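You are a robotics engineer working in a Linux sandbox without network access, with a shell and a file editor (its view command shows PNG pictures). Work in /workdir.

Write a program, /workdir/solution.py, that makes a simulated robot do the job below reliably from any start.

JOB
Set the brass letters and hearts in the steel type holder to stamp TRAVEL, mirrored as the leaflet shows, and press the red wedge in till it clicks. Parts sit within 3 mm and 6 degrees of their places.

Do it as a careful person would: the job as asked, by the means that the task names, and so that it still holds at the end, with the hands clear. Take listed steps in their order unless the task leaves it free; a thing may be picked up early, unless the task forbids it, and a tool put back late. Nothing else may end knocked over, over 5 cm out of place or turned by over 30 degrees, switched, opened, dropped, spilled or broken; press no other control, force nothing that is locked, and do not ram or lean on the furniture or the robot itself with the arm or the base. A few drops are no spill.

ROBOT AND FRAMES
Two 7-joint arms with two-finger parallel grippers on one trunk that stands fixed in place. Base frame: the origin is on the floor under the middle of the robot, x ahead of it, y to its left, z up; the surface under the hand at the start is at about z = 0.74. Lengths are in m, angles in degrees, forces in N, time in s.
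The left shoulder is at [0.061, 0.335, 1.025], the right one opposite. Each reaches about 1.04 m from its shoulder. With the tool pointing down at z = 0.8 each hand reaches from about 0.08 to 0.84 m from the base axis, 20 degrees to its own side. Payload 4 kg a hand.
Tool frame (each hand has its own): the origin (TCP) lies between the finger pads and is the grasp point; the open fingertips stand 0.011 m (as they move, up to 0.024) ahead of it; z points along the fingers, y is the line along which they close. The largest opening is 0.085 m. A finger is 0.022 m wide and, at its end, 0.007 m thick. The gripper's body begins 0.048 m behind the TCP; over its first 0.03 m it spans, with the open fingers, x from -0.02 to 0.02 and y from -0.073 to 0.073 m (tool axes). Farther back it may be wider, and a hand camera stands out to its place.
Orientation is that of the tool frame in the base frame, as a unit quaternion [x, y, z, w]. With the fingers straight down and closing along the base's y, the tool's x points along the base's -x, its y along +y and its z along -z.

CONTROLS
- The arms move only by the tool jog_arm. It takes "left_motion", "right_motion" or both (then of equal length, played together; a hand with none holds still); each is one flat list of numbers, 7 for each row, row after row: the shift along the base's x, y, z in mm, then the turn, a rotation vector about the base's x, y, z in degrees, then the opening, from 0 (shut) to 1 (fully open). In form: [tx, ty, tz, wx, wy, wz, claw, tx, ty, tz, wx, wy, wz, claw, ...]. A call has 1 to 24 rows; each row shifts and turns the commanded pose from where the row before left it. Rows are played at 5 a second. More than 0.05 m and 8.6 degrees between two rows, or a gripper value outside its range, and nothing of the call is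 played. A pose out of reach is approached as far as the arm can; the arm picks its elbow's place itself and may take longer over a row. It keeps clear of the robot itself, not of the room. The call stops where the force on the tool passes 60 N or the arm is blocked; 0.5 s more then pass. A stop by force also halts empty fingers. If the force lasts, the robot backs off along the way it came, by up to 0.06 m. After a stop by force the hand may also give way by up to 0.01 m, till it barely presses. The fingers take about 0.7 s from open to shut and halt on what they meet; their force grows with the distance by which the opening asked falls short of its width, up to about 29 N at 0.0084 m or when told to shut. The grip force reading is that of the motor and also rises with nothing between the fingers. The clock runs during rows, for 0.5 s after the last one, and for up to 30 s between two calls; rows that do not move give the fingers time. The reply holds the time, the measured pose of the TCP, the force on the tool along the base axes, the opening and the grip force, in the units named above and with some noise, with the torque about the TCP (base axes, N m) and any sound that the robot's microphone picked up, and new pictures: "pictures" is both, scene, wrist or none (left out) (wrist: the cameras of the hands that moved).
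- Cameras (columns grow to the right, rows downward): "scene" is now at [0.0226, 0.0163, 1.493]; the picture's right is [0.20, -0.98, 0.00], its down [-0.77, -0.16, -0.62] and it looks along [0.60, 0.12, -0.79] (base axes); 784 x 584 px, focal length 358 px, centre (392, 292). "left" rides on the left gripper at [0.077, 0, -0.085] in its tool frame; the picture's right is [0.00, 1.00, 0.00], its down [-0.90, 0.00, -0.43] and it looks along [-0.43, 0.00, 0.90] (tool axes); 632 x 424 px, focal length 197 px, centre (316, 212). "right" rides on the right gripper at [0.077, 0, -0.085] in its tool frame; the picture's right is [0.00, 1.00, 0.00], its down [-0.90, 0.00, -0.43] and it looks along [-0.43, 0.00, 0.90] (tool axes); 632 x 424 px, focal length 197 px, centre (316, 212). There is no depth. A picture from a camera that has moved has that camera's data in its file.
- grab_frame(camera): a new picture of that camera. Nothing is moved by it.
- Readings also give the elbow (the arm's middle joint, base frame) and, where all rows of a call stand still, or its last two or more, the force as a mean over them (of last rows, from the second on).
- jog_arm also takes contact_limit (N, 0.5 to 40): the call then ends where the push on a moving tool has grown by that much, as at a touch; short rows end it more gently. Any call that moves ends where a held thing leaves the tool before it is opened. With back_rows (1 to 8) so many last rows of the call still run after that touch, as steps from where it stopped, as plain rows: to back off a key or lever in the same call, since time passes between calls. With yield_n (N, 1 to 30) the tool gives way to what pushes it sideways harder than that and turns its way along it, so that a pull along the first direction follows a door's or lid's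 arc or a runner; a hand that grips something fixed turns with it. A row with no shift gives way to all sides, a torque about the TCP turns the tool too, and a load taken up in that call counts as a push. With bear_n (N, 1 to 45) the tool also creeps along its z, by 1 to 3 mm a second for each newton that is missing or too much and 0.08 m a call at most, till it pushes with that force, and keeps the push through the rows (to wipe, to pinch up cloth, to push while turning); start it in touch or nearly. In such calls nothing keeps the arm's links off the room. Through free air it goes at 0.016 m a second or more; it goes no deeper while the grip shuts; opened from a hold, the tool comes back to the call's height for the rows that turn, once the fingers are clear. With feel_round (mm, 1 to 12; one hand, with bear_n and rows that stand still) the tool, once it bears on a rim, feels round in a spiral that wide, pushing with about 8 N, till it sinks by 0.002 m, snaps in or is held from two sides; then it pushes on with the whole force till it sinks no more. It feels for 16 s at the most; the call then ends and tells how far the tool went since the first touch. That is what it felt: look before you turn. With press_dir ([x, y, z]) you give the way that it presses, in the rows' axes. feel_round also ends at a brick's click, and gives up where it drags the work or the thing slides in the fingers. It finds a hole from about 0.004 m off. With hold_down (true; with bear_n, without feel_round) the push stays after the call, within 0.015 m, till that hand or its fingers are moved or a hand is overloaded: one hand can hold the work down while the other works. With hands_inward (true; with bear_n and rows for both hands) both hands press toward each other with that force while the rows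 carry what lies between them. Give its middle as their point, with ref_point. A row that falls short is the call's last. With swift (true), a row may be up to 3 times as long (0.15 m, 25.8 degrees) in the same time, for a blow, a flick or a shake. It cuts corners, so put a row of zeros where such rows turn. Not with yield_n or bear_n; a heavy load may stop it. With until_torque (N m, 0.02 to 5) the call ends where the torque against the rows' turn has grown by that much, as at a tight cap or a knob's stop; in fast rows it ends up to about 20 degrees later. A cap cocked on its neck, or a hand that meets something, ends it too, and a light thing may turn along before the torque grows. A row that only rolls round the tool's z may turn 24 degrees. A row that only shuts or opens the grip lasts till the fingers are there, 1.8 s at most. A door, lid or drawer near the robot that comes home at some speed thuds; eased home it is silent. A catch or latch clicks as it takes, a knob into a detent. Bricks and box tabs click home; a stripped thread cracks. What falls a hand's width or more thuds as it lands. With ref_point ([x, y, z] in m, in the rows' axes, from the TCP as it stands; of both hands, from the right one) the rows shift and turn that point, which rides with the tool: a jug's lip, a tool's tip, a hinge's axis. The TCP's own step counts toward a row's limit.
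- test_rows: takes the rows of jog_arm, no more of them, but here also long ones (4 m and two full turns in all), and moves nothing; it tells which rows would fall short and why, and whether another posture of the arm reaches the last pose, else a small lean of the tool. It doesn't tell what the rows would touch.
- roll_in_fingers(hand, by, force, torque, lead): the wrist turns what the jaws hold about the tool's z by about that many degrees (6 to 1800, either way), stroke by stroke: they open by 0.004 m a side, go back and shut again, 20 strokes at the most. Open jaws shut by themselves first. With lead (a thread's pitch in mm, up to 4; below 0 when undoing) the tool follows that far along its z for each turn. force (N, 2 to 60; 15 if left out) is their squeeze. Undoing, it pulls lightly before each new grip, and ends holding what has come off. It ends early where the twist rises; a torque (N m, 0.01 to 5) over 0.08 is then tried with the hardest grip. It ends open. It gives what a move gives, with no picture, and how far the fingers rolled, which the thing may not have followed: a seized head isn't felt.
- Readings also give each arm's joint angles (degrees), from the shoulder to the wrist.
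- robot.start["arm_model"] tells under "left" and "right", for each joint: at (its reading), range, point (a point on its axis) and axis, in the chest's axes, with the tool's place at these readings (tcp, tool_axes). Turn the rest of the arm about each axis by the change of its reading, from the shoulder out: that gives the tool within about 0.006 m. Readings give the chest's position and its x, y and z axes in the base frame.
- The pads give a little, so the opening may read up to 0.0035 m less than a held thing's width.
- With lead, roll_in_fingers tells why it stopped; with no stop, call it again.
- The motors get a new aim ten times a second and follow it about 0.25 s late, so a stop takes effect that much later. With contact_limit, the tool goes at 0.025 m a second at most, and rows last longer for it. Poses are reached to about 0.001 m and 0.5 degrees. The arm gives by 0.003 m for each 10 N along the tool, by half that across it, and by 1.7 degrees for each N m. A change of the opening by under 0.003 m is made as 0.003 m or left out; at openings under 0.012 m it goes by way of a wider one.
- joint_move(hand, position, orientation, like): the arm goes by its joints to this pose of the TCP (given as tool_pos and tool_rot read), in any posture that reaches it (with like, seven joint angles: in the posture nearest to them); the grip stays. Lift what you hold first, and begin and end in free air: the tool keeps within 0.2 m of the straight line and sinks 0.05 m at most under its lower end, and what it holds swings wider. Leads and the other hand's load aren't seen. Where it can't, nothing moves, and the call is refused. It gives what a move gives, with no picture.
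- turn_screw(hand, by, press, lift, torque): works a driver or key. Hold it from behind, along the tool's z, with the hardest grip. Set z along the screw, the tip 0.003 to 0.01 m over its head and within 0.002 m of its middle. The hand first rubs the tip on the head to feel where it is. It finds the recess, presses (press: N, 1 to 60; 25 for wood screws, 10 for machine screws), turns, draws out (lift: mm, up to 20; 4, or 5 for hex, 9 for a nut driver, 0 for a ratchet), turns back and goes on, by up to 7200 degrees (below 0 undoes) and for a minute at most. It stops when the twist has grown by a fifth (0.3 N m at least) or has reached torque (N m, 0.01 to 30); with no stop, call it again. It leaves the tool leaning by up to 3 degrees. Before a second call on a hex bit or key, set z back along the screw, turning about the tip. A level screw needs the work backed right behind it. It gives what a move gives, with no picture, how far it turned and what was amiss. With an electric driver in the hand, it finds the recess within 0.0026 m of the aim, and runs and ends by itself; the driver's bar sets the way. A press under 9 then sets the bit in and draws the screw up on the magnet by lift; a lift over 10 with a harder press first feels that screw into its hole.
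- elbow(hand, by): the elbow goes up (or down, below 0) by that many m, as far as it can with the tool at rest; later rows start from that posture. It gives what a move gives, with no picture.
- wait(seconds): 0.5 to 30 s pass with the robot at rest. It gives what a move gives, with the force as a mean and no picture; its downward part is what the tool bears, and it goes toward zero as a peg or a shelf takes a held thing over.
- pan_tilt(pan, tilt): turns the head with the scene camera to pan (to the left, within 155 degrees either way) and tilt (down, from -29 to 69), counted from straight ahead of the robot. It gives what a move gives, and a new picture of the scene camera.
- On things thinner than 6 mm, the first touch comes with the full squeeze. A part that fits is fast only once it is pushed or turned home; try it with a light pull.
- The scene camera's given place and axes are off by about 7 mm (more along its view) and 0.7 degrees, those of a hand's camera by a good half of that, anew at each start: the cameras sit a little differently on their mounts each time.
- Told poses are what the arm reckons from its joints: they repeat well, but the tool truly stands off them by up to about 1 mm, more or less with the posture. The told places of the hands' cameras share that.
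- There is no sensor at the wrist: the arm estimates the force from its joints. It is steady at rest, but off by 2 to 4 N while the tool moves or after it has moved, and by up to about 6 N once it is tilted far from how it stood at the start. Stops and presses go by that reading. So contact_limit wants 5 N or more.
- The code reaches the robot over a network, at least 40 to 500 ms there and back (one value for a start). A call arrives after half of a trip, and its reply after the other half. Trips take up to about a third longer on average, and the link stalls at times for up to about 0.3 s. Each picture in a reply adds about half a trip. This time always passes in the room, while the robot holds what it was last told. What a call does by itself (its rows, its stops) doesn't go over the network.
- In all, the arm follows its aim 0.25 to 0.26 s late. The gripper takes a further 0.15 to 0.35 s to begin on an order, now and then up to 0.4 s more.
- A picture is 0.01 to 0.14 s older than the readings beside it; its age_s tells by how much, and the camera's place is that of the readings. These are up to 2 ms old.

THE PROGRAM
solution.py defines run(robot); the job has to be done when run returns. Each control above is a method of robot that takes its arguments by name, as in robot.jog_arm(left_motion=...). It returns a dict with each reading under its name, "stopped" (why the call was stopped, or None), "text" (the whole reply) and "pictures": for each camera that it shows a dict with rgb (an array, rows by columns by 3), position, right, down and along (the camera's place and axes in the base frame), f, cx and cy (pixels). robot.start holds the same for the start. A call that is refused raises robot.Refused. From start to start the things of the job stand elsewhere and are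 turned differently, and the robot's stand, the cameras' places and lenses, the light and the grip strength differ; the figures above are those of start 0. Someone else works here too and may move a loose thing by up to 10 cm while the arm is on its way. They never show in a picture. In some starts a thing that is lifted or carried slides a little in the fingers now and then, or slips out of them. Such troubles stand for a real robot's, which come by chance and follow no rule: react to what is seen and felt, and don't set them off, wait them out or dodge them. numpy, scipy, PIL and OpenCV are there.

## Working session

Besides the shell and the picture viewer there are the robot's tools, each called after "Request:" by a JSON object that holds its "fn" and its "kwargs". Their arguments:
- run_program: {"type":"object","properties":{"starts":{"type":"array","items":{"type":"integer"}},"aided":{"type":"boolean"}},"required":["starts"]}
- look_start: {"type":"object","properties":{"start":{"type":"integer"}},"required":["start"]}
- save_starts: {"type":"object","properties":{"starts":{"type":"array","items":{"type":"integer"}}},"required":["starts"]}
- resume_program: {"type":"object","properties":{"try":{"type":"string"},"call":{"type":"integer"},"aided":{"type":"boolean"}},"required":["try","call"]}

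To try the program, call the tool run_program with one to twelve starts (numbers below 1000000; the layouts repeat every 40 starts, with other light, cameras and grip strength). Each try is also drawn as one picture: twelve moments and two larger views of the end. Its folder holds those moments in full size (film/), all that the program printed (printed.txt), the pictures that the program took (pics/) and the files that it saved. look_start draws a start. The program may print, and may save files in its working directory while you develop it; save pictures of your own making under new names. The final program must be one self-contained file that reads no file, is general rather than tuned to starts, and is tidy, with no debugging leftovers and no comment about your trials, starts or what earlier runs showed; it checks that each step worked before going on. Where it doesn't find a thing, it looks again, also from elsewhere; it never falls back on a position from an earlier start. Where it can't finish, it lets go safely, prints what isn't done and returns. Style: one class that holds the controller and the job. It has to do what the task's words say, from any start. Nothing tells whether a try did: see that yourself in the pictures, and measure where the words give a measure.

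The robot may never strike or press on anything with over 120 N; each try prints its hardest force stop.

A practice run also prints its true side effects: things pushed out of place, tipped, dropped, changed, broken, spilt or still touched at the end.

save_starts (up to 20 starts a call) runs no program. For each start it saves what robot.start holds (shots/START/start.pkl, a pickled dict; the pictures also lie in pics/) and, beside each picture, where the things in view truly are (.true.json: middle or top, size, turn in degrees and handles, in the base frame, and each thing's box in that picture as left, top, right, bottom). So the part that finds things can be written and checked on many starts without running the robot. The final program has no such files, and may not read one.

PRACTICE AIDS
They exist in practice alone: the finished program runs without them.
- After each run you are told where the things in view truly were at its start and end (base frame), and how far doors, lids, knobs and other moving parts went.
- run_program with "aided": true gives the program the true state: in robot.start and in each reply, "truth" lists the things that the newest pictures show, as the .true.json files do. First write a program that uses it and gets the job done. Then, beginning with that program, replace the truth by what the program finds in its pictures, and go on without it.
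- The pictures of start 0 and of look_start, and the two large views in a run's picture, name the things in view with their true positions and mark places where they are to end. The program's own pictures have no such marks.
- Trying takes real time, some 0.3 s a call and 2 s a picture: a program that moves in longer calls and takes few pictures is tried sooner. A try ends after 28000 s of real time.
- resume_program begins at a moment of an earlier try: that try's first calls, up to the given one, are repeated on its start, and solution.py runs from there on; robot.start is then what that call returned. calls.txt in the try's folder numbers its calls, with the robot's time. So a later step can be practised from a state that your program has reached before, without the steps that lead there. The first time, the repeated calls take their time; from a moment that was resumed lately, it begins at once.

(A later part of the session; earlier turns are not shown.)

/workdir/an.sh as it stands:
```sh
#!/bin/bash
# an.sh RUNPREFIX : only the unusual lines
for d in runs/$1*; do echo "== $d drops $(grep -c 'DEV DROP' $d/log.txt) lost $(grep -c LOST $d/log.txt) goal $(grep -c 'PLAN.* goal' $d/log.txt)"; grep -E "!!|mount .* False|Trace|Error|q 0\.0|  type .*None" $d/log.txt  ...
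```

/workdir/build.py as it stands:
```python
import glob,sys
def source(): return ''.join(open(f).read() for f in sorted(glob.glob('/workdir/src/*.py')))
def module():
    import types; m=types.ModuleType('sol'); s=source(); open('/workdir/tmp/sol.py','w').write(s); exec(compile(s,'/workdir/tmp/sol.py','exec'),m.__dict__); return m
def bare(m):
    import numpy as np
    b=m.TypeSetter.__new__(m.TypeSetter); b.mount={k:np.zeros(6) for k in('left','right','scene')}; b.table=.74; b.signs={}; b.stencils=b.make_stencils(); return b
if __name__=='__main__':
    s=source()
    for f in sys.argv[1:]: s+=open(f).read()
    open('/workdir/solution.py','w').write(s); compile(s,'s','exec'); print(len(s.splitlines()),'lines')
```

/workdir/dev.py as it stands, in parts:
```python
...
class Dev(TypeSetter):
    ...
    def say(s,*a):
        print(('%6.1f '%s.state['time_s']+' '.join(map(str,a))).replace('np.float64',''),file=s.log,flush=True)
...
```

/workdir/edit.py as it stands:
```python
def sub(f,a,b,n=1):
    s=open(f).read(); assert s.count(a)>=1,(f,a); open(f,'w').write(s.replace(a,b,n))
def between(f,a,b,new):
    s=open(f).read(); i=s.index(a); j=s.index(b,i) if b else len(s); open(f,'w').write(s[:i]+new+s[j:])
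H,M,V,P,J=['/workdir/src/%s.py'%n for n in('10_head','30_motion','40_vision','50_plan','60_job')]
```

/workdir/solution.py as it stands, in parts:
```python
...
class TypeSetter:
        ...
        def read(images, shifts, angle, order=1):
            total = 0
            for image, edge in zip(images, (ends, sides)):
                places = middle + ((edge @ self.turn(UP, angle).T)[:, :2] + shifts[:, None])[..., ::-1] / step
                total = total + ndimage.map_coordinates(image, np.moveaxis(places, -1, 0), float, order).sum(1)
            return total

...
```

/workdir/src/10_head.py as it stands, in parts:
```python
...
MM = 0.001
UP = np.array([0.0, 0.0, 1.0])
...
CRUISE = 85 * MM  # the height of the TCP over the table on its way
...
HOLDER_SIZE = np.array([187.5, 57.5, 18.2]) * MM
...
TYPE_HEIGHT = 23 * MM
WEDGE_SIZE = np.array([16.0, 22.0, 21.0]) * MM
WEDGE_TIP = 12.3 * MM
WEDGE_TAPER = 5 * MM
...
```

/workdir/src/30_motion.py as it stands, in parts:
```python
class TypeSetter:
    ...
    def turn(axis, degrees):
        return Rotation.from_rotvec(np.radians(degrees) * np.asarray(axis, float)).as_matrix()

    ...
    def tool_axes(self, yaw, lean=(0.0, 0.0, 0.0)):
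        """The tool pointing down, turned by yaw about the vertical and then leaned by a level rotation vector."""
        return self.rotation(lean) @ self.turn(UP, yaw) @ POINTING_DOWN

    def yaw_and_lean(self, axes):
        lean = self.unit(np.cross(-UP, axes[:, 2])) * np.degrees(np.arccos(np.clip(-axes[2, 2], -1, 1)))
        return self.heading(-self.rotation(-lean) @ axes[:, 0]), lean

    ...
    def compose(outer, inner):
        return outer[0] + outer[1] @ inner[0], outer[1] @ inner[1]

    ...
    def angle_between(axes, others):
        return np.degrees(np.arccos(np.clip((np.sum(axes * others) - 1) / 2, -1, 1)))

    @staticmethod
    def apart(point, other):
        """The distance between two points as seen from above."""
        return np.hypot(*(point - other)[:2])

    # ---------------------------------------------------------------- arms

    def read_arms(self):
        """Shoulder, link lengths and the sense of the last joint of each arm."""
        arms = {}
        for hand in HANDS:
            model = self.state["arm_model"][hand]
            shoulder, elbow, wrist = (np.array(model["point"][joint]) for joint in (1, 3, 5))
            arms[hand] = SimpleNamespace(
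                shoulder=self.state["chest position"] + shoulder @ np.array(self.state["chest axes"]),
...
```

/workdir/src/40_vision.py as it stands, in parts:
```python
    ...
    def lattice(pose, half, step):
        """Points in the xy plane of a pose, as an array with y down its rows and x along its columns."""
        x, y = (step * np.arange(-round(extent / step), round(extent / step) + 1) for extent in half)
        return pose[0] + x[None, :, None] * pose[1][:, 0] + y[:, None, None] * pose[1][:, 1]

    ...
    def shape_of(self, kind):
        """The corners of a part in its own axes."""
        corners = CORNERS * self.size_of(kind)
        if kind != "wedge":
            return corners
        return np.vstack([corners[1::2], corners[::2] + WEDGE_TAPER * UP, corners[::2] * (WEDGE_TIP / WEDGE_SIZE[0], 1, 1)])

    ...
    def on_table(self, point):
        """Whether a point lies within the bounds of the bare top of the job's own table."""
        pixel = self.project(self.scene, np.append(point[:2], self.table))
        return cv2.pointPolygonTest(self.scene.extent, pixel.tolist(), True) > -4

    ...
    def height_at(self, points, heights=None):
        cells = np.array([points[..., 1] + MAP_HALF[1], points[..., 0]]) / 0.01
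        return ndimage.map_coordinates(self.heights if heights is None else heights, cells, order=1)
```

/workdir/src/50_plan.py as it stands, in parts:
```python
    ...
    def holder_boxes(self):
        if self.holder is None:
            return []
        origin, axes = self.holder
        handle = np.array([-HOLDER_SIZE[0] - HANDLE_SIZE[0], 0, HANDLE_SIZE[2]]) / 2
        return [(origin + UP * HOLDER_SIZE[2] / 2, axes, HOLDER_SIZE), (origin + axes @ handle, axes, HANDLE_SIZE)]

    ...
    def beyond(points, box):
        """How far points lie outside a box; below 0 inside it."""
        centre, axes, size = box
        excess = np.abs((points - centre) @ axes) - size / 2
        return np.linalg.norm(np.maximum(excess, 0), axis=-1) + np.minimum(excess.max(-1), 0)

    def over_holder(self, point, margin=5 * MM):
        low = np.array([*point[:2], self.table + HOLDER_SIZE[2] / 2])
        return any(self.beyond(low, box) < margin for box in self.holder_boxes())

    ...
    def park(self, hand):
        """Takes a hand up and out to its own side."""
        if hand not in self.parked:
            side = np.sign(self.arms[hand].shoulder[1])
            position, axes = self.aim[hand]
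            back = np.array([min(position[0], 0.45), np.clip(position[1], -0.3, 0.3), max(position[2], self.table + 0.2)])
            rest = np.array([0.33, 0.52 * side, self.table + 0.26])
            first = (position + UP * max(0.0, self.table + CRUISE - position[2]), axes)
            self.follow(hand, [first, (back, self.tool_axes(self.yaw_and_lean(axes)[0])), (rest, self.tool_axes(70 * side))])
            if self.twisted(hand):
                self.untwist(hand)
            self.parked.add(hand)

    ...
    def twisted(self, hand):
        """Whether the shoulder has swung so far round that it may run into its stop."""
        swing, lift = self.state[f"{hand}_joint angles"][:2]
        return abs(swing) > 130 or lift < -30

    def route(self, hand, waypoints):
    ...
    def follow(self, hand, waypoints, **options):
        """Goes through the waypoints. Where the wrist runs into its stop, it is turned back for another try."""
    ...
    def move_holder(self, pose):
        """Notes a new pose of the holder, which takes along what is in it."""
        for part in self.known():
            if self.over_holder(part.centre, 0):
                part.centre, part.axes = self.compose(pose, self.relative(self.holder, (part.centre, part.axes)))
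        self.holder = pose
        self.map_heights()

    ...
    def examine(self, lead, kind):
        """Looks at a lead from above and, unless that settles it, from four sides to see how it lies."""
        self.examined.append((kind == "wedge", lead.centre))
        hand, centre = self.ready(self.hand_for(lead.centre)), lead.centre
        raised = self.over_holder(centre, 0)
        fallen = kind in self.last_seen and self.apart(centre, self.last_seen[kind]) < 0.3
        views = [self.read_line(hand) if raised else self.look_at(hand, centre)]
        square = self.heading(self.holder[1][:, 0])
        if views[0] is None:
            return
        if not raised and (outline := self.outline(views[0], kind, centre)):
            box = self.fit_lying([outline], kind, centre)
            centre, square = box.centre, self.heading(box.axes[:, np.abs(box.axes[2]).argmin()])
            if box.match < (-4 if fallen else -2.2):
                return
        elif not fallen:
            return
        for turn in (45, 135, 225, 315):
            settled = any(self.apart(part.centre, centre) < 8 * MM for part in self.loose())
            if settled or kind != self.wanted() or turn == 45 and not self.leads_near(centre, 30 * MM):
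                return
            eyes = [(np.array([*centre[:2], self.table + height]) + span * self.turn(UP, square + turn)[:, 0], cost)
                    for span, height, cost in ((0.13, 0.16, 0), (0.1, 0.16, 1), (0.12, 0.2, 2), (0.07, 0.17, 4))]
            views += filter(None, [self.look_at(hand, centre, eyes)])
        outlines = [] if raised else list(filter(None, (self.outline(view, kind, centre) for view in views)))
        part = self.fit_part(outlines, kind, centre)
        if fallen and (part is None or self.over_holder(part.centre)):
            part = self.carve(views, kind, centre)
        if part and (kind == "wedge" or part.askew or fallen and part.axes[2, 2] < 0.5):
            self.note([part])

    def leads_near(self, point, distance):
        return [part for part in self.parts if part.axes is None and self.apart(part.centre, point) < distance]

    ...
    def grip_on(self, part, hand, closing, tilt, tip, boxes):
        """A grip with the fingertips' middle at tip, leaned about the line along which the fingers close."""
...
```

Request:
{"fn": "run_program", "kwargs": {"starts": [35,36,37,38,39,40], "aided": true}}

```text
start 35: the program ran to its end; ended at 604 s after 309 calls; force stops 0; side effects: none; picture: runs/025_start35/film.png
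truly, at the start (base frame, m): brass heart middle [0.467, 0.143, 0.752], turned 28.0 degrees; letter l type middle [0.493, -0.14, 0.752], turned -38.0 degrees; letter e type middle [0.569, 0.041, 0.752], turned -162.0 degrees; letter v type middle [0.605, -0.072, 0.752], turned -5.0 degrees; letter a type middle [0.679, -0.291, 0.752], turned 51.0 degrees; letter r type middle [0.764, 0.237, 0.752], turned 51.0 degrees; letter t type middle [0.609, -0.215, 0.752], turned -145.0 degrees; brass heart middle [0.768, -0.288, 0.752], turned 145.0 degrees; locking wedge middle [0.554, -0.117, 0.748], turned 40.0 degrees; heart figure middle [0.62, 0.4, 0.769], turned -90.0 degrees; brass candle cup middle [0.455, 0.396, 0.752], turned 180.0 degrees; letter y type middle [0.767, 0.13, 0.752], turned -86.0 degrees; brass candle cup middle [0.515, 0.432, 0.752], turned 180.0 degrees; steel type holder middle [0.66, -0.032, 0.749], turned -90.0 degrees; birthday candle middle [0.725, 0.39, 0.785], turned 180.0 degrees; letter k type middle [0.655, -0.24, 0.752], turned -88.0 degrees
truly, at the end (base frame, m): brass heart middle [0.66, -0.123, 0.76], turned -90.0 degrees; letter l type middle [0.66, -0.015, 0.76], turned -90.0 degrees; letter e type middle [0.66, -0.032, 0.76], turned -90.0 degrees; letter v type middle [0.66, -0.05, 0.76], turned -90.0 degrees; letter a type middle [0.659, -0.07, 0.76], turned -90.0 degrees; letter r type middle [0.659, -0.09, 0.76], turned -90.0 degrees; letter t type middle [0.66, -0.107, 0.76], turned -90.0 degrees; brass heart middle [0.659, 0.001, 0.76], turned -90.0 degrees; locking wedge middle [0.66, -0.14, 0.759], turned -89.0 degrees; brass candle cup middle [0.455, 0.54, 0.752], turned 180.0 degrees; brass candle cup middle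 [0.455, 0.468, 0.752], turned 180.0 degrees; brass candle cup middle [0.455, 0.396, 0.752], turned 180.0 degrees; brass candle cup middle [0.515, 0.504, 0.752], turned 180.0 degrees; brass candle cup middle [0.515, 0.432, 0.752], turned 180.0 degrees; flower figure middle [0.62, 0.536, 0.773], turned -90.0 degrees; five figure middle [0.62, 0.468, 0.776], turned -90.0 degrees
TRAVEL is set, and the wedge has clicked.
pics 60 cpu 28 MB 237

start 36: the program ran to its end; ended at 673 s after 349 calls; force stops 0; side effects: none; picture: runs/025_start36/film.png
truly, at the start (base frame, m): brass heart middle [0.605, 0.243, 0.752], turned -131.0 degrees; letter l type middle [0.758, 0.349, 0.752], turned 58.0 degrees; letter e type middle [0.691, -0.228, 0.752], turned -100.0 degrees; letter v type middle [0.471, 0.259, 0.752], turned 141.0 degrees; letter a type middle [0.566, 0.077, 0.752], turned 172.0 degrees; letter r type middle [0.77, 0.16, 0.752], turned 12.0 degrees; letter t type middle [0.555, -0.248, 0.752], turned 116.0 degrees; brass heart middle [0.6, -0.063, 0.752], turned 96.0 degrees; locking wedge middle [0.792, -0.132, 0.748], turned -170.0 degrees; letter k type middle [0.655, -0.14, 0.752], turned -88.0 degrees; corner post middle [0.65, -0.38, 0.798], turned -90.0 degrees; corner post middle [0.71, -0.38, 0.798], turned -90.0 degrees; steel type holder middle [0.66, 0.068, 0.749], turned -90.0 degrees; corner post middle [0.65, -0.44, 0.798], turned -90.0 degrees; corner post middle [0.71, -0.44, 0.798], turned -90.0 degrees; post holder middle [0.68, -0.41, 0.75], turned -90.0 degrees
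truly, at the end (base frame, m): brass heart middle [0.66, -0.023, 0.76], turned -90.0 degrees; letter l type middle [0.66, 0.085, 0.76], turned -90.0 degrees; letter e type middle [0.66, 0.068, 0.76], turned -90.0 degrees; letter v type middle [0.66, 0.05, 0.76], turned -90.0 degrees; letter a type middle [0.66, 0.029, 0.76], turned -90.0 degrees; letter r type middle [0.66, 0.01, 0.76], turned -90.0 degrees; letter t type middle [0.66, -0.007, 0.76], turned -90.0 degrees; brass heart middle [0.66, 0.101, 0.76], turned -90.0 degrees; locking wedge middle [0.66, -0.041, 0.759], turned 90.0 degrees; brass candle cup middle [0.455, 0.496, 0.752], turned 180.0 degrees; brass candle cup middle [0.455, 0.568, 0.752], turned 180.0 degrees; brass candle cup middle [0.455, 0.64, 0.752], turned 180.0 degrees; brass candle cup middle [0.515, 0.532, 0.752], turned 180.0 degrees; brass candle cup middle [0.515, 0.604, 0.752], turned 180.0 degrees; heart figure middle [0.62, 0.5, 0.769], turned -90.0 degrees; five figure middle [0.62, 0.568, 0.776], turned -90.0 degrees
TRAVEL is set, and the wedge has clicked.
pics 71 cpu 35 MB 235

start 37: the program ran to its end; ended at 582 s after 319 calls; force stops 0; side effects: none; picture: runs/025_start37/film.png
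truly, at the start (base frame, m): brass heart middle [0.556, 0.209, 0.752], turned -66.0 degrees; letter l type middle [0.531, 0.168, 0.752], turned -122.0 degrees; letter e type middle [0.778, -0.106, 0.752], turned -134.0 degrees; letter v type middle [0.634, 0.328, 0.752], turned 50.0 degrees; letter a type middle [0.594, 0.076, 0.752], turned 62.0 degrees; letter r type middle [0.581, 0.022, 0.752], turned -2.0 degrees; letter t type middle [0.577, -0.077, 0.752], turned -67.0 degrees; brass heart middle [0.71, -0.097, 0.752], turned -50.0 degrees; locking wedge middle [0.596, 0.282, 0.748], turned -166.0 degrees; letter k type middle [0.655, -0.09, 0.752], turned -88.0 degrees; corner post middle [0.65, -0.33, 0.798], turned -90.0 degrees; brass candle cup middle [0.455, 0.546, 0.752], turned 180.0 degrees; heart figure middle [0.62, 0.55, 0.769], turned -90.0 degrees; corner post middle [0.71, -0.33, 0.798], turned -90.0 degrees; brass candle cup middle [0.515, 0.582, 0.752], turned 180.0 degrees; corner post middle [0.65, -0.39, 0.798], turned -90.0 degrees
truly, at the end (base frame, m): brass heart middle [0.66, 0.151, 0.76], turned -90.0 degrees; letter l type middle [0.66, 0.135, 0.76], turned -90.0 degrees; letter e type middle [0.66, 0.118, 0.76], turned -90.0 degrees; letter v type middle [0.66, 0.1, 0.76], turned -90.0 degrees; letter a type middle [0.66, 0.079, 0.76], turned -90.0 degrees; letter r type middle [0.66, 0.06, 0.76], turned -90.0 degrees; letter t type middle [0.66, 0.043, 0.76], turned -90.0 degrees; brass heart middle [0.66, 0.027, 0.76], turned -90.0 degrees; locking wedge middle [0.66, 0.009, 0.759], turned -90.0 degrees; brass candle cup middle [0.455, 0.546, 0.752], turned 180.0 degrees; brass candle cup middle [0.455, 0.618, 0.752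], turned 180.0 degrees; brass candle cup middle [0.515, 0.582, 0.752], turned 180.0 degrees; brass candle cup middle [0.455, 0.69, 0.752], turned 180.0 degrees; brass candle cup middle [0.515, 0.654, 0.752], turned 180.0 degrees; heart figure middle [0.62, 0.55, 0.769], turned -90.0 degrees; five figure middle [0.62, 0.618, 0.776], turned -90.0 degrees
TRAVEL is set, and the wedge has clicked.
pics 58 cpu 30 MB 241

start 38: the program ran to its end; ended at 544 s after 322 calls; force stops 0; side effects: none; picture: runs/025_start38/film.png
truly, at the start (base frame, m): brass heart middle [0.561, 0.277, 0.752], turned 151.0 degrees; letter l type middle [0.757, 0.155, 0.752], turned 18.0 degrees; letter e type middle [0.627, -0.164, 0.752], turned -80.0 degrees; letter v type middle [0.574, 0.378, 0.752], turned -72.0 degrees; letter a type middle [0.753, 0.262, 0.752], turned 32.0 degrees; letter r type middle [0.751, 0.393, 0.752], turned 112.0 degrees; letter t type middle [0.706, -0.03, 0.752], turned -106.0 degrees; brass heart middle [0.558, 0.185, 0.752], turned -150.0 degrees; locking wedge middle [0.832, 0.36, 0.748], turned 27.0 degrees; steel type holder middle [0.66, 0.168, 0.749], turned -90.0 degrees; letter k type middle [0.655, -0.04, 0.752], turned -88.0 degrees; letter p type middle [0.767, 0.21, 0.752], turned -88.0 degrees; letter y type middle [0.767, 0.33, 0.752], turned -86.0 degrees
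truly, at the end (base frame, m): brass heart middle [0.66, 0.077, 0.76], turned -90.0 degrees; letter l type middle [0.66, 0.185, 0.76], turned -90.0 degrees; letter e type middle [0.66, 0.168, 0.76], turned -90.0 degrees; letter v type middle [0.66, 0.15, 0.76], turned -90.0 degrees; letter a type middle [0.66, 0.13, 0.76], turned -90.0 degrees; letter r type middle [0.66, 0.11, 0.76], turned -90.0 degrees; letter t type middle [0.66, 0.093, 0.76], turned -90.0 degrees; brass heart middle [0.66, 0.201, 0.76], turned -90.0 degrees; locking wedge middle [0.66, 0.06, 0.759], turned -89.0 degrees; brass candle cup middle [0.455, 0.596, 0.752], turned 180.0 degrees; brass candle cup middle [0.455, 0.668, 0.752], turned 180.0 degrees; brass candle cup middle [0.515, 0.632, 0.752], turned 180.0 degrees; brass candle cup middle [0.455, 0.74, 0.752], turned 180.0 degrees; brass candle cup middle [0.515, 0.704, 0.752], turned 180.0 degrees; heart figure middle [0.62, 0.6, 0.769], turned -90.0 degrees; five figure middle [0.62, 0.668, 0.776], turned -90.0 degrees
TRAVEL is set, and the wedge has clicked.
pics 62 cpu 30 MB 236

start 39: the program ran to its end; ended at 630 s after 343 calls; force stops 0; side effects: none; picture: runs/025_start39/film.png
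truly, at the start (base frame, m): brass heart middle [0.527, 0.17, 0.752], turned 105.0 degrees; letter l type middle [0.668, 0.2, 0.752], turned -34.0 degrees; letter e type middle [0.496, 0.046, 0.752], turned 19.0 degrees; letter v type middle [0.835, 0.225, 0.752], turned 116.0 degrees; letter a type middle [0.439, 0.119, 0.752], turned -170.0 degrees; letter r type middle [0.681, 0.059, 0.752], turned 51.0 degrees; letter t type middle [0.546, -0.057, 0.752], turned 173.0 degrees; brass heart middle [0.484, -0.141, 0.752], turned 138.0 degrees; locking wedge middle [0.615, -0.313, 0.748], turned 84.0 degrees; heart figure middle [0.57, 0.5, 0.769], turned -90.0 degrees; letter y type middle [0.717, 0.23, 0.752], turned -86.0 degrees; birthday candle middle [0.675, 0.49, 0.785], turned 180.0 degrees; brass candle cup middle [0.405, 0.496, 0.752], turned 180.0 degrees; brass candle cup middle [0.465, 0.532, 0.752], turned 180.0 degrees; birthday candle middle [0.675, 0.529, 0.785], turned 180.0 degrees; letter p type middle [0.717, 0.11, 0.752], turned -88.0 degrees
truly, at the end (base frame, m): brass heart middle [0.61, 0.101, 0.76], turned -90.0 degrees; letter l type middle [0.61, 0.085, 0.76], turned -90.0 degrees; letter e type middle [0.61, 0.068, 0.76], turned -90.0 degrees; letter v type middle [0.61, 0.05, 0.76], turned -90.0 degrees; letter a type middle [0.61, 0.03, 0.76], turned -90.0 degrees; letter r type middle [0.61, 0.01, 0.76], turned -90.0 degrees; letter t type middle [0.61, -0.007, 0.76], turned -90.0 degrees; brass heart middle [0.61, -0.023, 0.76], turned -90.0 degrees; locking wedge middle [0.61, -0.04, 0.759], turned -90.0 degrees; brass candle cup middle [0.405, 0.496, 0.752], turned 180.0 degrees; brass candle cup middle [0.405, 0.568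, 0.752], turned 180.0 degrees; brass candle cup middle [0.465, 0.532, 0.752], turned 180.0 degrees; brass candle cup middle [0.405, 0.64, 0.752], turned 180.0 degrees; brass candle cup middle [0.465, 0.604, 0.752], turned 180.0 degrees; heart figure middle [0.57, 0.5, 0.769], turned -90.0 degrees; five figure middle [0.57, 0.568, 0.776], turned -90.0 degrees
TRAVEL is set, and the wedge has clicked.
pics 61 cpu 33 MB 237

start 40: the program ran to its end; ended at 721 s after 413 calls; force stops 0; side effects: none; picture: runs/025_start40/film.png
truly, at the start (base frame, m): brass heart middle [0.674, 0.26, 0.752], turned -76.0 degrees; letter l type middle [0.473, 0.318, 0.752], turned 149.0 degrees; letter e type middle [0.71, -0.25, 0.752], turned 37.0 degrees; letter v type middle [0.703, 0.339, 0.752], turned 103.0 degrees; letter a type middle [0.458, 0.161, 0.752], turned -96.0 degrees; letter r type middle [0.553, 0.417, 0.752], turned 100.0 degrees; letter t type middle [0.73, -0.151, 0.752], turned 79.0 degrees; brass heart middle [0.736, 0.074, 0.752], turned -147.0 degrees; locking wedge middle [0.675, -0.101, 0.748], turned 117.0 degrees; corner post middle [0.6, -0.33, 0.798], turned -90.0 degrees; letter k type middle [0.605, -0.09, 0.752], turned -88.0 degrees; corner post middle [0.66, -0.33, 0.798], turned -90.0 degrees; corner post middle [0.6, -0.39, 0.798], turned -90.0 degrees; steel type holder middle [0.61, 0.118, 0.749], turned -90.0 degrees; corner post middle [0.66, -0.39, 0.798], turned -90.0 degrees; post holder middle [0.63, -0.36, 0.75], turned -90.0 degrees
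truly, at the end (base frame, m): brass heart middle [0.61, 0.027, 0.76], turned -90.0 degrees; letter l type middle [0.61, 0.135, 0.76], turned -90.0 degrees; letter e type middle [0.61, 0.118, 0.76], turned -90.0 degrees; letter v type middle [0.61, 0.1, 0.76], turned -90.0 degrees; letter a type middle [0.61, 0.08, 0.76], turned -90.0 degrees; letter r type middle [0.61, 0.06, 0.76], turned -90.0 degrees; letter t type middle [0.61, 0.043, 0.76], turned -90.0 degrees; brass heart middle [0.61, 0.151, 0.76], turned -90.0 degrees; locking wedge middle [0.61, 0.01, 0.759], turned -90.0 degrees; brass candle cup middle [0.405, 0.546, 0.752], turned -180.0 degrees; brass candle cup middle [0.405, 0.618, 0.752], turned -180.0 degrees; brass candle cup middle [0.465, 0.582, 0.752], turned -180.0 degrees; brass candle cup middle [0.405, 0.69, 0.752], turned -180.0 degrees; brass candle cup middle [0.465, 0.654, 0.752], turned -180.0 degrees; heart figure middle [0.57, 0.55, 0.769], turned -90.0 degrees; five figure middle [0.57, 0.618, 0.776], turned -90.0 degrees
TRAVEL is set, and the wedge has clicked.
pics 82 cpu 39 MB 236
```

```bash
cd /workdir; ./an.sh 024 130; ./an.sh 025 130; grep -h press runs/024_start86/log.txt | cut -c1-120
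```

```text
== runs/024_start22 drops 0 lost 0 goal 1
 3.6 !! TWISTED [121.8, -36.4, 81.7, 92.9, 36.0, 92.5, 139.8]
 12.1 !! UNTWIST [77.6, -31.8, 84.6, 110.7, 32.7, 75.1, 106.9] [-24.0, 5.8, 12.8, 109.4, -1.7, 64.8, 147.6]
 74.8 mount left False 5 [0. 0. 0. 0. 0. 0.]
 634.1 !! play left False None [ 0.2 -0.1 -15.2] [31.8, 67.6, -25.4, 32.3, 23.7, 82.6, 44.2] 0.0
== runs/024_start31 drops 0 lost 0 goal 2
 35.8 mount left False 7 [0. 0. 0. 0. 0. 0.]
 514.2 !! play left False None [ -0.1 -0. -13.3] [50.4, 51.2, 42.9, 76.1, -35.6, 66.2, -93.8] 0.0
== runs/024_start32 drops 0 lost 0 goal 2
 262.8 !! no confirm
 596.1 !! play left False None [ -0.6 0.3 -20.3] [24.7, 57.0, -29.3, 59.8, 26.1, 69.0, 37.9] 0.0
== runs/024_start33 drops 0 lost 0 goal 2
 37.7 mount left False 8 [0. 0. 0. 0. 0. 0.]
 544.5 !! play right False None [ -0.3 -0.6 -21.7] [38.2, 62.9, 39.0, 47.6, -34.8, 78.3, -99.4] 0.0
== runs/024_start34 drops 0 lost 1 goal 4
 598.7 !! play left False None [ -0.6 0.2 -13.5] [3.4, 58.5, -55.7, 74.2, 48.0, 71.4, 29.4] 0.0
== runs/024_start86 drops 0 lost 0 goal 2
 589.2 !! play left False None [ -0.5 -1.4 -19.4] [29.0, 73.1, 29.2, 18.2, -32.4, 89.1, -109.9] 0.0
== runs/025_start35 drops 0 lost 0 goal 1
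 81.5 mount left False 6 [0. 0. 0. 0. 0. 0.]
 590.6 !! play right False None [ -0.4 -0.1 -12.1] [-3.7, 65.1, -58.5, 58.2, -128.2, -79.5, 46.5] 0.0
== runs/025_start36 drops 0 lost 0 goal 2
 33.6 mount left False 5 [0. 0. 0. 0. 0. 0.]
 663.6 !! play right False None [ 0.1 0.6 -16.3] [16.1, 62.4, -28.5, 45.9, 25.9, 76.4, 52.9] 0.0
== runs/025_start37 drops 0 lost 2 goal 1
 327.6 !! TAKE FAILED None 0.0307
 571.3 !! play left False None [ -0.3 0.6 -11.9] [34.4, 63.1, 20.8, 39.5, -18.9, 79.6, -111.1] 0.0
== runs/025_start38 drops 0 lost 0 goal 1
 133.4 mount right False 7 [0. 0. 0. 0. 0. 0.]
 534.6 !! play left False None [ -0.1 -0.2 -24.6] [40.0, 63.3, 44.8, 50.4, -39.9, 78.4, -95.6] 0.0
== runs/025_start39 drops 0 lost 0 goal 3
 620.1 !! play right False None [ -0.2 -0.2 -14.8] [35.9, 52.9, 19.2, 62.6, -16.5, 66.9, -107.2] 0.0
== runs/025_start40 drops 0 lost 2 goal 4
 30.4 mount left False 5 [0. 0. 0. 0. 0. 0.]
 711.9 !! play right False None [ -0.6 -0.1 -19. ] [19.7, 59.9, -30.9, 53.5, 27.9, 73.0, 44.4] 0.0
 580.1   press [  0.6  -0.3 -13.2] [-3.61  1.24  9.62] False [0.08 0.  ]
 582.1   press [  0.6  -0.5 -13.3] [-2.87  1.06 14.22] False [0.08 0.01]
 584.1   press [  1.4  -0.5 -13.5] [-3.    1.83 19.09] False [0.08 0.01]
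 586.1   press [  0.5  -0.8 -14.6] [-3.87  2.58 23.89] True [0.08 0.02]
```

```bash
cd /workdir; awk 'length>120{print FILENAME":"FNR": "$0}' src/*.py; python build.py; python -m pyflakes solution.py 2>&1 | head; python - <<'E'
import re
s=open('/workdir/solution.py').read()
for n in re.findall(r'def (\w+)\(',s)+re.findall(r'^([A-Z_]+) =',s,re.M):
    c=len(re.findall(r'\b'+n+r'\b',s))
    if c<2: print('unused',n)
E
```

```text
src/30_motion.py:131:             poses = [(start[0] + t * (goal[0] - start[0]), self.tool_axes(yaw + t * spin, lean + t * (goal_lean - lean)))
src/40_vision.py:223:         return np.vstack([corners[1::2], corners[::2] + WEDGE_TAPER * UP, corners[::2] * (WEDGE_TIP / WEDGE_SIZE[0], 1, 1)])
src/40_vision.py:323:         """The holder's pose from the edges of its top, and how clear they are. span: how far to search along and across."""
src/40_vision.py:336:         sides = [(along, side * y, 0) for x, y in halves for side in (-1, 1) for along in np.arange(4 * MM - x, x, 4 * MM)]
src/40_vision.py:337:         ends = [(side * x, along, 0) for x, y in halves for side in (-1, 1) for along in np.arange(2 * MM - y, y, 2 * MM)]
src/40_vision.py:362:         """Marks in the scene picture the bare top of the job's table, and that of all tables: smooth stretches ahead."""
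src/40_vision.py:373:         view.clear = view.bare | ndimage.binary_dilation(np.isin(regions, 1 + np.flatnonzero(hits[1] > 100)), iterations=2)
src/50_plan.py:62:             back = np.array([min(position[0], 0.45), np.clip(position[1], -0.3, 0.3), max(position[2], self.table + 0.2)])
src/50_plan.py:65:             self.follow(hand, [first, (back, self.tool_axes(self.yaw_and_lean(axes)[0])), (rest, self.tool_axes(70 * side))])
src/50_plan.py:122:         route, _ = min(routes, key=lambda entry: entry[1] + max(map(self.intrusion, self.route(hand, entry[0])), default=0))
src/50_plan.py:139:         """The easiest pose, like the pose near, with the camera at one of the eyes and all the points in its picture."""
src/50_plan.py:151:                 cost += self.angle_between(axes, near[1]) / 60 + self.apart(position, near[0]) / 0.15 + 8 * (1 + axes[2, 2])
src/50_plan.py:177:         return [(np.array([*point[:2], self.table + height]) + back * inward, back / 0.05 + (height - heights[0]) / 0.03)
src/50_plan.py:438:         leads = [lead for lead in self.leads_near(self.holder[0], 0.45 + 0.05 * attempt) if (lead.kind == "wedge") == red
src/50_plan.py:459:             self.unsearched = [spot for spot in self.lattice((expected, np.eye(3)), (radius, radius), 0.04).reshape(-1, 3)
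src/50_plan.py:467:                     return min(loose, key=lambda part: self.apart(part.centre, self.holder[0]) - self.over_holder(part.centre))
src/50_plan.py:611:                 grips.append(self.grip_on(part, hand, closing, tilt, part.centre + rise * UP + 1.5 * MM * roll[2], boxes))
1555 lines
python3.13: No module named pyflakes
unused __init__
```

```bash
cd /workdir; grep -n "\[:2\], \(self.table\|max(\)" src/*.py | cut -c1-175
```

```text
src/40_vision.py:188:        areas += [(np.array([*lead[:2], self.table + TYPE_HEIGHT]), (14 * MM, 14 * MM)) for lead in leads]
src/40_vision.py:273:            start = np.array([*centre[:2], self.table - (self.shape_of(kind) @ rest[2]).min()])
src/40_vision.py:293:        square = self.lattice((np.append(centre[:2], self.table), np.eye(3)), (33 * MM, 33 * MM), step)
src/40_vision.py:325:        rim = np.array([*guess[0][:2], self.table + HOLDER_SIZE[2]])
src/40_vision.py:356:        origin = np.array([*rim[:2], self.table]) + guess[1][:, :2] @ best.x[:2] * MM
src/40_vision.py:377:        pixel = self.project(self.scene, np.append(point[:2], self.table))
src/40_vision.py:406:            candidates.append((score.max(), np.array([*place[:2], self.table]), self.turn(UP, angle)))
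src/50_plan.py:29:        low = np.array([*point[:2], self.table + HOLDER_SIZE[2] / 2])
src/50_plan.py:101:            position = np.array([*position[:2], max(position[2], self.table + CRUISE)])
src/50_plan.py:116:            first, last = ((np.array([*pose[0][:2], max(pose[0][2], self.table + height)]), pose[1])
src/50_plan.py:177:        return [(np.array([*point[:2], self.table + height]) + back * inward, back / 0.05 + (height - heights[0]) / 0.03)
src/50_plan.py:418:            eyes = [(np.array([*centre[:2], self.table + height]) + span * self.turn(UP, square + turn)[:, 0], cost)
src/50_plan.py:457:            expected = np.array([*self.last_seen.get(kind, self.holder[0])[:2], self.table + TYPE_HEIGHT / 2])
src/60_job.py:33:        centre = np.append(self.compose(self.pose(grip.hand), grip.seat)[0][:2], self.table + TYPE_HEIGHT / 2)
```

```bash
cd /workdir; cp -r src tmp/src_025; cat > tmp/e26.py <<'E'
from edit import *
sub(M,'''    # ---------------------------------------------------------------- arms
''','''    def over(self, point, height=0.0):
        """The place at a height over the table that is plumb with a point."""
        return np.array([*point[:2], self.table + height])

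    def raised(self, pose, height):
        """A pose, lifted to a height over the table if it is lower."""
        return self.over(pose[0], max(height, pose[0][2] - self.table)), pose[1]

    # ---------------------------------------------------------------- arms
''')
sub(M,'''            poses = [(start[0] + t * (goal[0] - start[0]), self.tool_axes(yaw + t * spin, lean + t * (goal_lean - lean)))
                     for t in np.linspace(0, 1, rows + 1)]
''','''            poses = [(start[0] + share * (goal[0] - start[0]),
                      self.tool_axes(yaw + share * spin, lean + share * (goal_lean - lean)))
                     for share in np.linspace(0, 1, rows + 1)]
''')
sub(V,'(np.array([*lead[:2], self.table + TYPE_HEIGHT]), (14','(self.over(lead, TYPE_HEIGHT), (14')
sub(V,'np.array([*centre[:2], self.table - (self.shape_of(kind) @ rest[2]).min()])','self.over(centre, -(self.shape_of(kind) @ rest[2]).min())')
sub(V,'np.append(centre[:2], self.table)','self.over(centre)')
sub(V,'np.array([*guess[0][:2], self.table + HOLDER_SIZE[2]])','self.over(guess[0], HOLDER_SIZE[2])')
sub(V,'np.array([*rim[:2], self.table])','self.over(rim)')
sub(V,'np.append(point[:2], self.table)','self.over(point)')
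sub(V,'np.array([*place[:2], self.table])','self.over(place)')
sub(V,'''        return np.vstack([corners[1::2], corners[::2] + WEDGE_TAPER * UP, corners[::2] * (WEDGE_TIP / WEDGE_SIZE[0], 1, 1)])
''','''        top, foot = corners[1::2], corners[::2]
        return np.vstack([top, foot + WEDGE_TAPER * UP, foot * (WEDGE_TIP / WEDGE_SIZE[0], 1, 1)])
''')
sub(V,'''"""The holder's pose from the edges of its top, and how clear they are. span: how far to search along and across."""''',
'''"""The holder's pose from the edges of its top, within a span along and across; and how clear they are."""''')
sub(V,'''        sides = [(along, side * y, 0) for x, y in halves for side in (-1, 1) for along in np.arange(4 * MM - x, x, 4 * MM)]
        ends = [(side * x, along, 0) for x, y in halves for side in (-1, 1) for along in np.arange(2 * MM - y, y, 2 * MM)]
''','''        sides = [(at, side * y, 0) for x, y in halves for side in (-1, 1) for at in np.arange(4 * MM - x, x, 4 * MM)]
        ends = [(side * x, at, 0) for x, y in halves for side in (-1, 1) for at in np.arange(2 * MM - y, y, 2 * MM)]
''')
sub(V,'''"""Marks in the scene picture the bare top of the job's table, and that of all tables: smooth stretches ahead."""''',
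'''"""Marks the smooth stretches ahead in the scene picture: the bare top of the job's table, and of all tables."""''')
sub(V,'''        view.clear = view.bare | ndimage.binary_dilation(np.isin(regions, 1 + np.flatnonzero(hits[1] > 100)), iterations=2)
''','''        tables = np.isin(regions, 1 + np.flatnonzero(hits[1] > 100))
        view.clear = view.bare | ndimage.binary_dilation(tables, iterations=2)
''')
sub(P,'''        low = np.array([*point[:2], self.table + HOLDER_SIZE[2] / 2])
        return any(self.beyond(low, box) < margin for box in self.holder_boxes())
''','''        return any(self.beyond(self.over(point, HOLDER_SIZE[2] / 2), box) < margin for box in self.holder_boxes())
''')
between(P,'''            back = np.array([min(position[0], 0.45)''','''            if self.twisted(hand):''','''            back = np.clip(position, (0.0, -0.3, self.table + 0.2), (0.45, 0.3, np.inf))
            self.follow(hand, [self.raised(self.aim[hand], CRUISE), (back, self.tool_axes(self.yaw_and_lean(axes)[0])),
                               (self.over((0.33, 0.52 * side), 0.26), self.tool_axes(70 * side))])
''')
sub(P,'''            position, axes = self.aim[hand]
            position = np.array([*position[:2], max(position[2], self.table + CRUISE)])
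''','''            position, axes = self.raised(self.aim[hand], CRUISE)
''')
sub(P,'''            first, last = ((np.array([*pose[0][:2], max(pose[0][2], self.table + height)]), pose[1])
                           for pose in (self.aim[hand], goal))
''','''            first, last = self.raised(self.aim[hand], height), self.raised(goal, height)
''')
sub(P,'''        route, _ = min(routes, key=lambda entry: entry[1] + max(map(self.intrusion, self.route(hand, entry[0])), default=0))
        arrived = self.follow(hand, route, rest=2, **options)
''','''        costs = [cost + max(map(self.intrusion, self.route(hand, route)), default=0) for route, cost in routes]
        arrived = self.follow(hand, routes[np.argmin(costs)][0], rest=2, **options)
''')
sub(P,'''"""The easiest pose, like the pose near, with the camera at one of the eyes and all the points in its picture."""''',
'''"""The easiest pose, like the pose near, with the camera at one of the eyes and all the points in view."""''')
sub(P,'''                cost += self.angle_between(axes, near[1]) / 60 + self.apart(position, near[0]) / 0.15 + 8 * (1 + axes[2, 2])
''','''                cost += self.angle_between(axes, near[1]) / 60 + self.apart(position, near[0]) / 0.15
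                cost += 8 * (1 + axes[2, 2])
''')
sub(P,'np.array([*point[:2], self.table + height]) + back','self.over(point, height) + back')
sub(P,'np.array([*centre[:2], self.table + height]) + span','self.over(centre, height) + span')
sub(P,'np.array([*self.last_seen.get(kind, self.holder[0])[:2], self.table + TYPE_HEIGHT / 2])','self.over(self.last_seen.get(kind, self.holder[0]), TYPE_HEIGHT / 2)')
sub(P,'''        leads = [lead for lead in self.leads_near(self.holder[0], 0.45 + 0.05 * attempt) if (lead.kind == "wedge") == red
                 and sum(''','''        leads = [lead for lead in self.leads_near(self.holder[0], 0.45 + 0.05 * attempt)
                 if (lead.kind == "wedge") == red
                 and sum(''')
sub(P,'''            self.unsearched = [spot for spot in self.lattice((expected, np.eye(3)), (radius, radius), 0.04).reshape(-1, 3)
                               if self.apart(spot, expected) < radius and self.height_at(spot[None])[0] < 60 * MM
                               and self.on_table(spot)]
''','''            spots = self.lattice((expected, np.eye(3)), (radius, radius), 0.04).reshape(-1, 3)
            self.unsearched = [spot for spot in spots[self.height_at(spots) < 60 * MM]
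                               if self.apart(spot, expected) < radius and self.on_table(spot)]
''')
sub(P,'''                    return min(loose, key=lambda part: self.apart(part.centre, self.holder[0]) - self.over_holder(part.centre))
''','''                    return min(loose, key=lambda part: (not self.over_holder(part.centre),
                                                        self.apart(part.centre, self.holder[0])))
''')
sub(P,'''                grips.append(self.grip_on(part, hand, closing, tilt, part.centre + rise * UP + 1.5 * MM * roll[2], boxes))
''','''                tip = part.centre + rise * UP + 1.5 * MM * roll[2]
                grips.append(self.grip_on(part, hand, closing, tilt, tip, boxes))
''')
sub(P,'''        raised = self.over_holder(centre, 0)''','''        on_holder = self.over_holder(centre, 0)''')
sub(P,'if raised else self.look_at','if on_holder else self.look_at')
sub(P,'if not raised and (outline','if not on_holder and (outline')
sub(P,'[] if raised else','[] if on_holder else')
sub(J,'np.append(self.compose(self.pose(grip.hand), grip.seat)[0][:2], self.table + TYPE_HEIGHT / 2)','self.over(self.compose(self.pose(grip.hand), grip.seat)[0], TYPE_HEIGHT / 2)')
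E
python tmp/e26.py;  awk 'length>120{print FILENAME":"FNR": "$0}' src/*.py; cat > devshift.py <<'E'


class Shift(Dev):
    done=0
    def take(s,g):
        r=super().take(g)
        if r and s.count in(2,5,8) and not g.goal and s.done<s.count:
            s.done=s.count; rng=np.random.default_rng(int(s.state['time_s']*100)); a=rng.uniform(0,360); d=rng.uniform(.02,.09)
            s.move_holder((s.holder[0]+d*s.turn(UP,a)[:,0],s.turn(UP,rng.uniform(-12,12))@s.holder[1])); s.say('!! DEV SHIFT',round(a),round(d,3))
        return r
Dev=Shift
E
python build.py dev.py devshift.py
```

```text
1666 lines
```

Request:
{"fn": "run_program", "kwargs": {"starts": [41,42,44], "aided": true}}

```text
start 41: the program ran to its end; ended at 665 s after 370 calls; force stops 0; side effects: none; picture: runs/026_start41/film.png
truly, at the start (base frame, m): brass heart middle [0.656, 0.037, 0.752], turned 90.0 degrees; letter l type middle [0.467, 0.117, 0.752], turned -168.0 degrees; letter e type middle [0.487, 0.043, 0.752], turned 145.0 degrees; letter v type middle [0.453, 0.307, 0.752], turned 18.0 degrees; letter a type middle [0.67, -0.129, 0.752], turned -113.0 degrees; letter r type middle [0.456, 0.268, 0.752], turned 89.0 degrees; letter t type middle [0.669, 0.115, 0.752], turned 109.0 degrees; brass heart middle [0.653, -0.065, 0.752], turned -34.0 degrees; locking wedge middle [0.724, 0.16, 0.748], turned -92.0 degrees; letter y type middle [0.667, 0.28, 0.752], turned -86.0 degrees; corner post middle [0.55, -0.33, 0.798], turned -90.0 degrees; corner post middle [0.61, -0.33, 0.798], turned -90.0 degrees; letter k type middle [0.555, -0.09, 0.752], turned -88.0 degrees; letter p type middle [0.667, 0.16, 0.752], turned -88.0 degrees; steel type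 holder middle [0.56, 0.118, 0.749], turned -90.0 degrees; corner post middle [0.55, -0.39, 0.798], turned -90.0 degrees
truly, at the end (base frame, m): brass heart middle [0.559, 0.151, 0.76], turned -90.0 degrees; letter l type middle [0.56, 0.135, 0.76], turned -90.0 degrees; letter e type middle [0.56, 0.118, 0.76], turned -90.0 degrees; letter v type middle [0.56, 0.1, 0.76], turned -90.0 degrees; letter a type middle [0.56, 0.08, 0.76], turned -90.0 degrees; letter r type middle [0.56, 0.06, 0.76], turned -90.0 degrees; letter t type middle [0.56, 0.043, 0.76], turned -90.0 degrees; brass heart middle [0.56, 0.027, 0.76], turned -90.0 degrees; locking wedge middle [0.56, 0.01, 0.759], turned -90.0 degrees; brass candle cup middle [0.355, 0.546, 0.752], turned 180.0 degrees; brass candle cup middle [0.355, 0.618, 0.752], turned 180.0 degrees; brass candle cup middle [0.415, 0.582, 0.752], turned 180.0 degrees; brass candle cup middle [0.415, 0.654, 0.752], turned 180.0 degrees; heart figure middle [0.52, 0.55, 0.769], turned -90.0 degrees; brass candle cup middle [0.355, 0.69, 0.752], turned 180.0 degrees; five figure middle [0.52, 0.618, 0.776], turned -90.0 degrees
TRAVEL is set, and the wedge has clicked.
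pics 81 cpu 57 MB 237

start 42: the program ran to its end; ended at 786 s after 429 calls; force stops 0; side effects: none; picture: runs/026_start42/film.png
truly, at the start (base frame, m): brass heart middle [0.432, 0.132, 0.752], turned -171.0 degrees; letter l type middle [0.459, 0.011, 0.752], turned -3.0 degrees; letter e type middle [0.601, -0.279, 0.752], turned 146.0 degrees; letter v type middle [0.505, 0.277, 0.752], turned -111.0 degrees; letter a type middle [0.491, -0.044, 0.752], turned 71.0 degrees; letter r type middle [0.582, 0.28, 0.752], turned 9.0 degrees; letter t type middle [0.638, 0.044, 0.752], turned 145.0 degrees; brass heart middle [0.482, -0.166, 0.752], turned -137.0 degrees; locking wedge middle [0.497, 0.2, 0.748], turned 7.0 degrees; letter k type middle [0.555, -0.14, 0.752], turned -88.0 degrees; corner post middle [0.55, -0.38, 0.798], turned -90.0 degrees; corner post middle [0.61, -0.38, 0.798], turned -90.0 degrees; letter f type middle [0.655, -0.07, 0.752], turned -93.0 degrees; corner post middle [0.55, -0.44, 0.798], turned -90.0 degrees; letter y type middle [0.667, 0.23, 0.752], turned -86.0 degrees; corner post middle [0.61, -0.44, 0.798], turned -90.0 degrees
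truly, at the end (base frame, m): brass heart middle [0.56, 0.101, 0.76], turned -90.0 degrees; letter l type middle [0.56, 0.085, 0.76], turned -90.0 degrees; letter e type middle [0.56, 0.069, 0.76], turned -90.0 degrees; letter v type middle [0.56, 0.05, 0.76], turned -90.0 degrees; letter a type middle [0.56, 0.03, 0.76], turned -90.0 degrees; letter r type middle [0.56, 0.011, 0.76], turned -90.0 degrees; letter t type middle [0.561, -0.007, 0.76], turned -90.0 degrees; brass heart middle [0.56, -0.023, 0.76], turned -90.0 degrees; locking wedge middle [0.56, -0.04, 0.759], turned -90.0 degrees; brass candle cup middle [0.355, 0.496, 0.752], turned -180.0 degrees; brass candle cup middle [0.355, 0.568, 0.752], turned -180.0 degrees; brass candle cup middle [0.415, 0.532, 0.752], turned -180.0 degrees; brass candle cup middle [0.415, 0.604, 0.752], turned -180.0 degrees; brass candle cup middle [0.355, 0.64, 0.752], turned -180.0 degrees; heart figure middle [0.52, 0.5, 0.769], turned -90.0 degrees; five figure middle [0.52, 0.568, 0.776], turned -90.0 degrees
TRAVEL is set, and the wedge has clicked.
pics 89 cpu 60 MB 242

start 44: the program ran to its end; ended at 852 s after 471 calls; force stops 0; side effects: none; picture: runs/026_start44/film.png
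truly, at the start (base frame, m): brass heart middle [0.712, 0.277, 0.752], turned 86.0 degrees; letter l type middle [0.687, -0.096, 0.752], turned -166.0 degrees; letter e type middle [0.477, -0.053, 0.752], turned 65.0 degrees; letter v type middle [0.679, 0.064, 0.752], turned -57.0 degrees; letter a type middle [0.501, -0.339, 0.752], turned 158.0 degrees; letter r type middle [0.565, 0.215, 0.752], turned 135.0 degrees; letter t type middle [0.755, -0.05, 0.752], turned -48.0 degrees; brass heart middle [0.639, -0.372, 0.752], turned 133.0 degrees; locking wedge middle [0.751, -0.124, 0.748], turned -25.0 degrees; letter k type middle [0.605, -0.24, 0.752], turned -88.0 degrees; corner post middle [0.6, -0.48, 0.798], turned -90.0 degrees; steel type holder middle [0.61, -0.032, 0.749], turned -90.0 degrees; corner post middle [0.66, -0.48, 0.798], turned -90.0 degrees; letter f type middle [0.705, -0.17, 0.752], turned -93.0 degrees; letter y type middle [0.717, 0.13, 0.752], turned -86.0 degrees; corner post middle [0.6, -0.54, 0.798], turned -90.0 degrees
truly, at the end (base frame, m): brass heart middle [0.61, -0.123, 0.76], turned -90.0 degrees; letter l type middle [0.61, -0.015, 0.76], turned -90.0 degrees; letter e type middle [0.61, -0.032, 0.76], turned -90.0 degrees; letter v type middle [0.61, -0.05, 0.76], turned -90.0 degrees; letter a type middle [0.61, -0.07, 0.76], turned -90.0 degrees; letter r type middle [0.611, -0.09, 0.76], turned -90.0 degrees; letter t type middle [0.61, -0.107, 0.76], turned -90.0 degrees; brass heart middle [0.61, 0.001, 0.76], turned -90.0 degrees; locking wedge middle [0.61, -0.14, 0.759], turned -90.0 degrees; brass candle cup middle [0.405, 0.54, 0.752], turned 180.0 degrees; brass candle cup middle [0.405, 0.468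, 0.752], turned 180.0 degrees; brass candle cup middle [0.465, 0.504, 0.752], turned 180.0 degrees; brass candle cup middle [0.405, 0.396, 0.752], turned 180.0 degrees; brass candle cup middle [0.465, 0.432, 0.752], turned 180.0 degrees; flower figure middle [0.57, 0.536, 0.773], turned -90.0 degrees; five figure middle [0.57, 0.468, 0.776], turned -90.0 degrees
TRAVEL is set, and the wedge has clicked.
pics 102 cpu 59 MB 240
```

```bash
cd /workdir; ./an.sh 026 130 30
```

```text
== runs/026_start41 drops 0 lost 0 goal 1
 127.1 !! DEV SHIFT 358 0.087
 131.1 holder q 0.020 moved [ 3.1 -7.5] -3.2 err, [-16.7, 86.5], -14.0
 135.1 holder q 0.018 moved [ 0.6 -11.5] -1.5 err, [-16.5, 81.8], -12.3
 145.3 holder q 0.014 moved [ 0.6 -9.6] -3.6 err, [-19.5, 84.4], -14.4
 273.6 !! no confirm
 324.4 !! DEV SHIFT 39 0.078
 328.2 holder q 0.040 moved [48.7 -6.5] -4.0 err, [-1.3, 57.0], -0.3
 338.5 holder q 0.035 moved [68.9 2.7] -3.3 err, [19.0, 66.8], 0.3
 546.5 !! DEV SHIFT 127 0.081
 553.2 holder q 0.014 moved [-0.9 3.4] -2.5 err, [-73.3, -42.1], 8.0
 556.9 holder q 0.033 moved [67.3 8.7] 1.3 err, [-7.7, -36.0], 11.9
 567.5 holder q 0.031 moved [67.5 8.6] 3.0 err, [-8.6, -37.0], 13.6
 655.5 !! play left False None [ -0.8 -0.2 -18.3] [24.8, 51.0, -17.2, 68.4, 15.0, 62.7, 47.1] 0.0
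== runs/026_start42 drops 0 lost 0 goal 2
 33.3 mount left False 6 [0. 0. 0. 0. 0. 0.]
 236.4 !! DEV SHIFT 301 0.083
 242.7 holder q 0.045 moved [-7.8 -2.8] 0.8 err, [63.0, 41.8], -0.2
 246.6 holder q 0.079 moved [-91.5 -3.6] 0.5 err, [-21.0, 42.2], -0.5
 256.9 holder q 0.078 moved [-70.6 -3.8] 0.9 err, [0.2, 41.6], -0.1
 432.8 !! DEV SHIFT 38 0.028
 436.5 holder q 0.049 moved [ 0.2 -5.2] -0.9 err, [-15.1, 16.2], 5.2
 440.6 holder q 0.076 moved [16.1 -3.6] -3.1 err, [0.1, 19.6], 3.0
 450.0 holder q 0.079 moved [16.3 -4.1] -3.2 err, [0.3, 19.2], 2.9
 673.1 !! DEV SHIFT 42 0.07
 680.2 holder q 0.030 moved [ 6.6 -3. ] 0.5 err, [-40.6, 50.6], -0.3
 684.2 holder q 0.073 moved [ 47. -10.3] 0.7 err, [-0.1, 42.8], -0.1
 694.1 holder q 0.068 moved [ 47.1 -10.2] 0.4 err, [-0.2, 43.1], -0.4
 777.2 !! play left False None [ -0.6 -0.2 -11.3] [39.9, 53.1, 7.2, 59.9, -6.4, 67.4, 56.9] 0.0
== runs/026_start44 drops 0 lost 3 goal 3
 36.5 mount right False 6 [0. 0. 0. 0. 0. 0.]
 83.7 mount left False 6 [0. 0. 0. 0. 0. 0.]
 226.1 !! DEV SHIFT 262 0.056
 278.8 !! TAKE FAILED None 0.0308
 386.5 !! DEV SHIFT 214 0.09
 390.4 holder q 0.018 moved [38.9 10.1] -2.7 err, [80.0, -69.8], 5.3
 400.6 holder q 0.021 moved [52.2 10.2] -3.4 err, [94.2, -67.5], 4.5
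 411.8 !! COUNT FELL 5 0 pic 49
 485.3 !! TAKE FAILED None 0.0308
 738.0 !! DEV SHIFT 196 0.059
 742.5 holder q 0.020 moved [-5.5 6.7] -0.4 err, [19.0, -40.9], -8.5
 746.4 holder q 0.031 moved [-94.8 9.7] -1.3 err, [-69.8, -39.1], -9.4
 756.0 holder q 0.030 moved [-94.3 10.5] 0.2 err, [-70.2, -37.4], -8.0
 767.8 !! COUNT FELL 8 0 pic 91
 842.2 !! play right False None [ -1. -0. -20.6] [-1.2, 54.5, -41.1, 72.6, 36.0, 65.6, 48.1] 0.0
```

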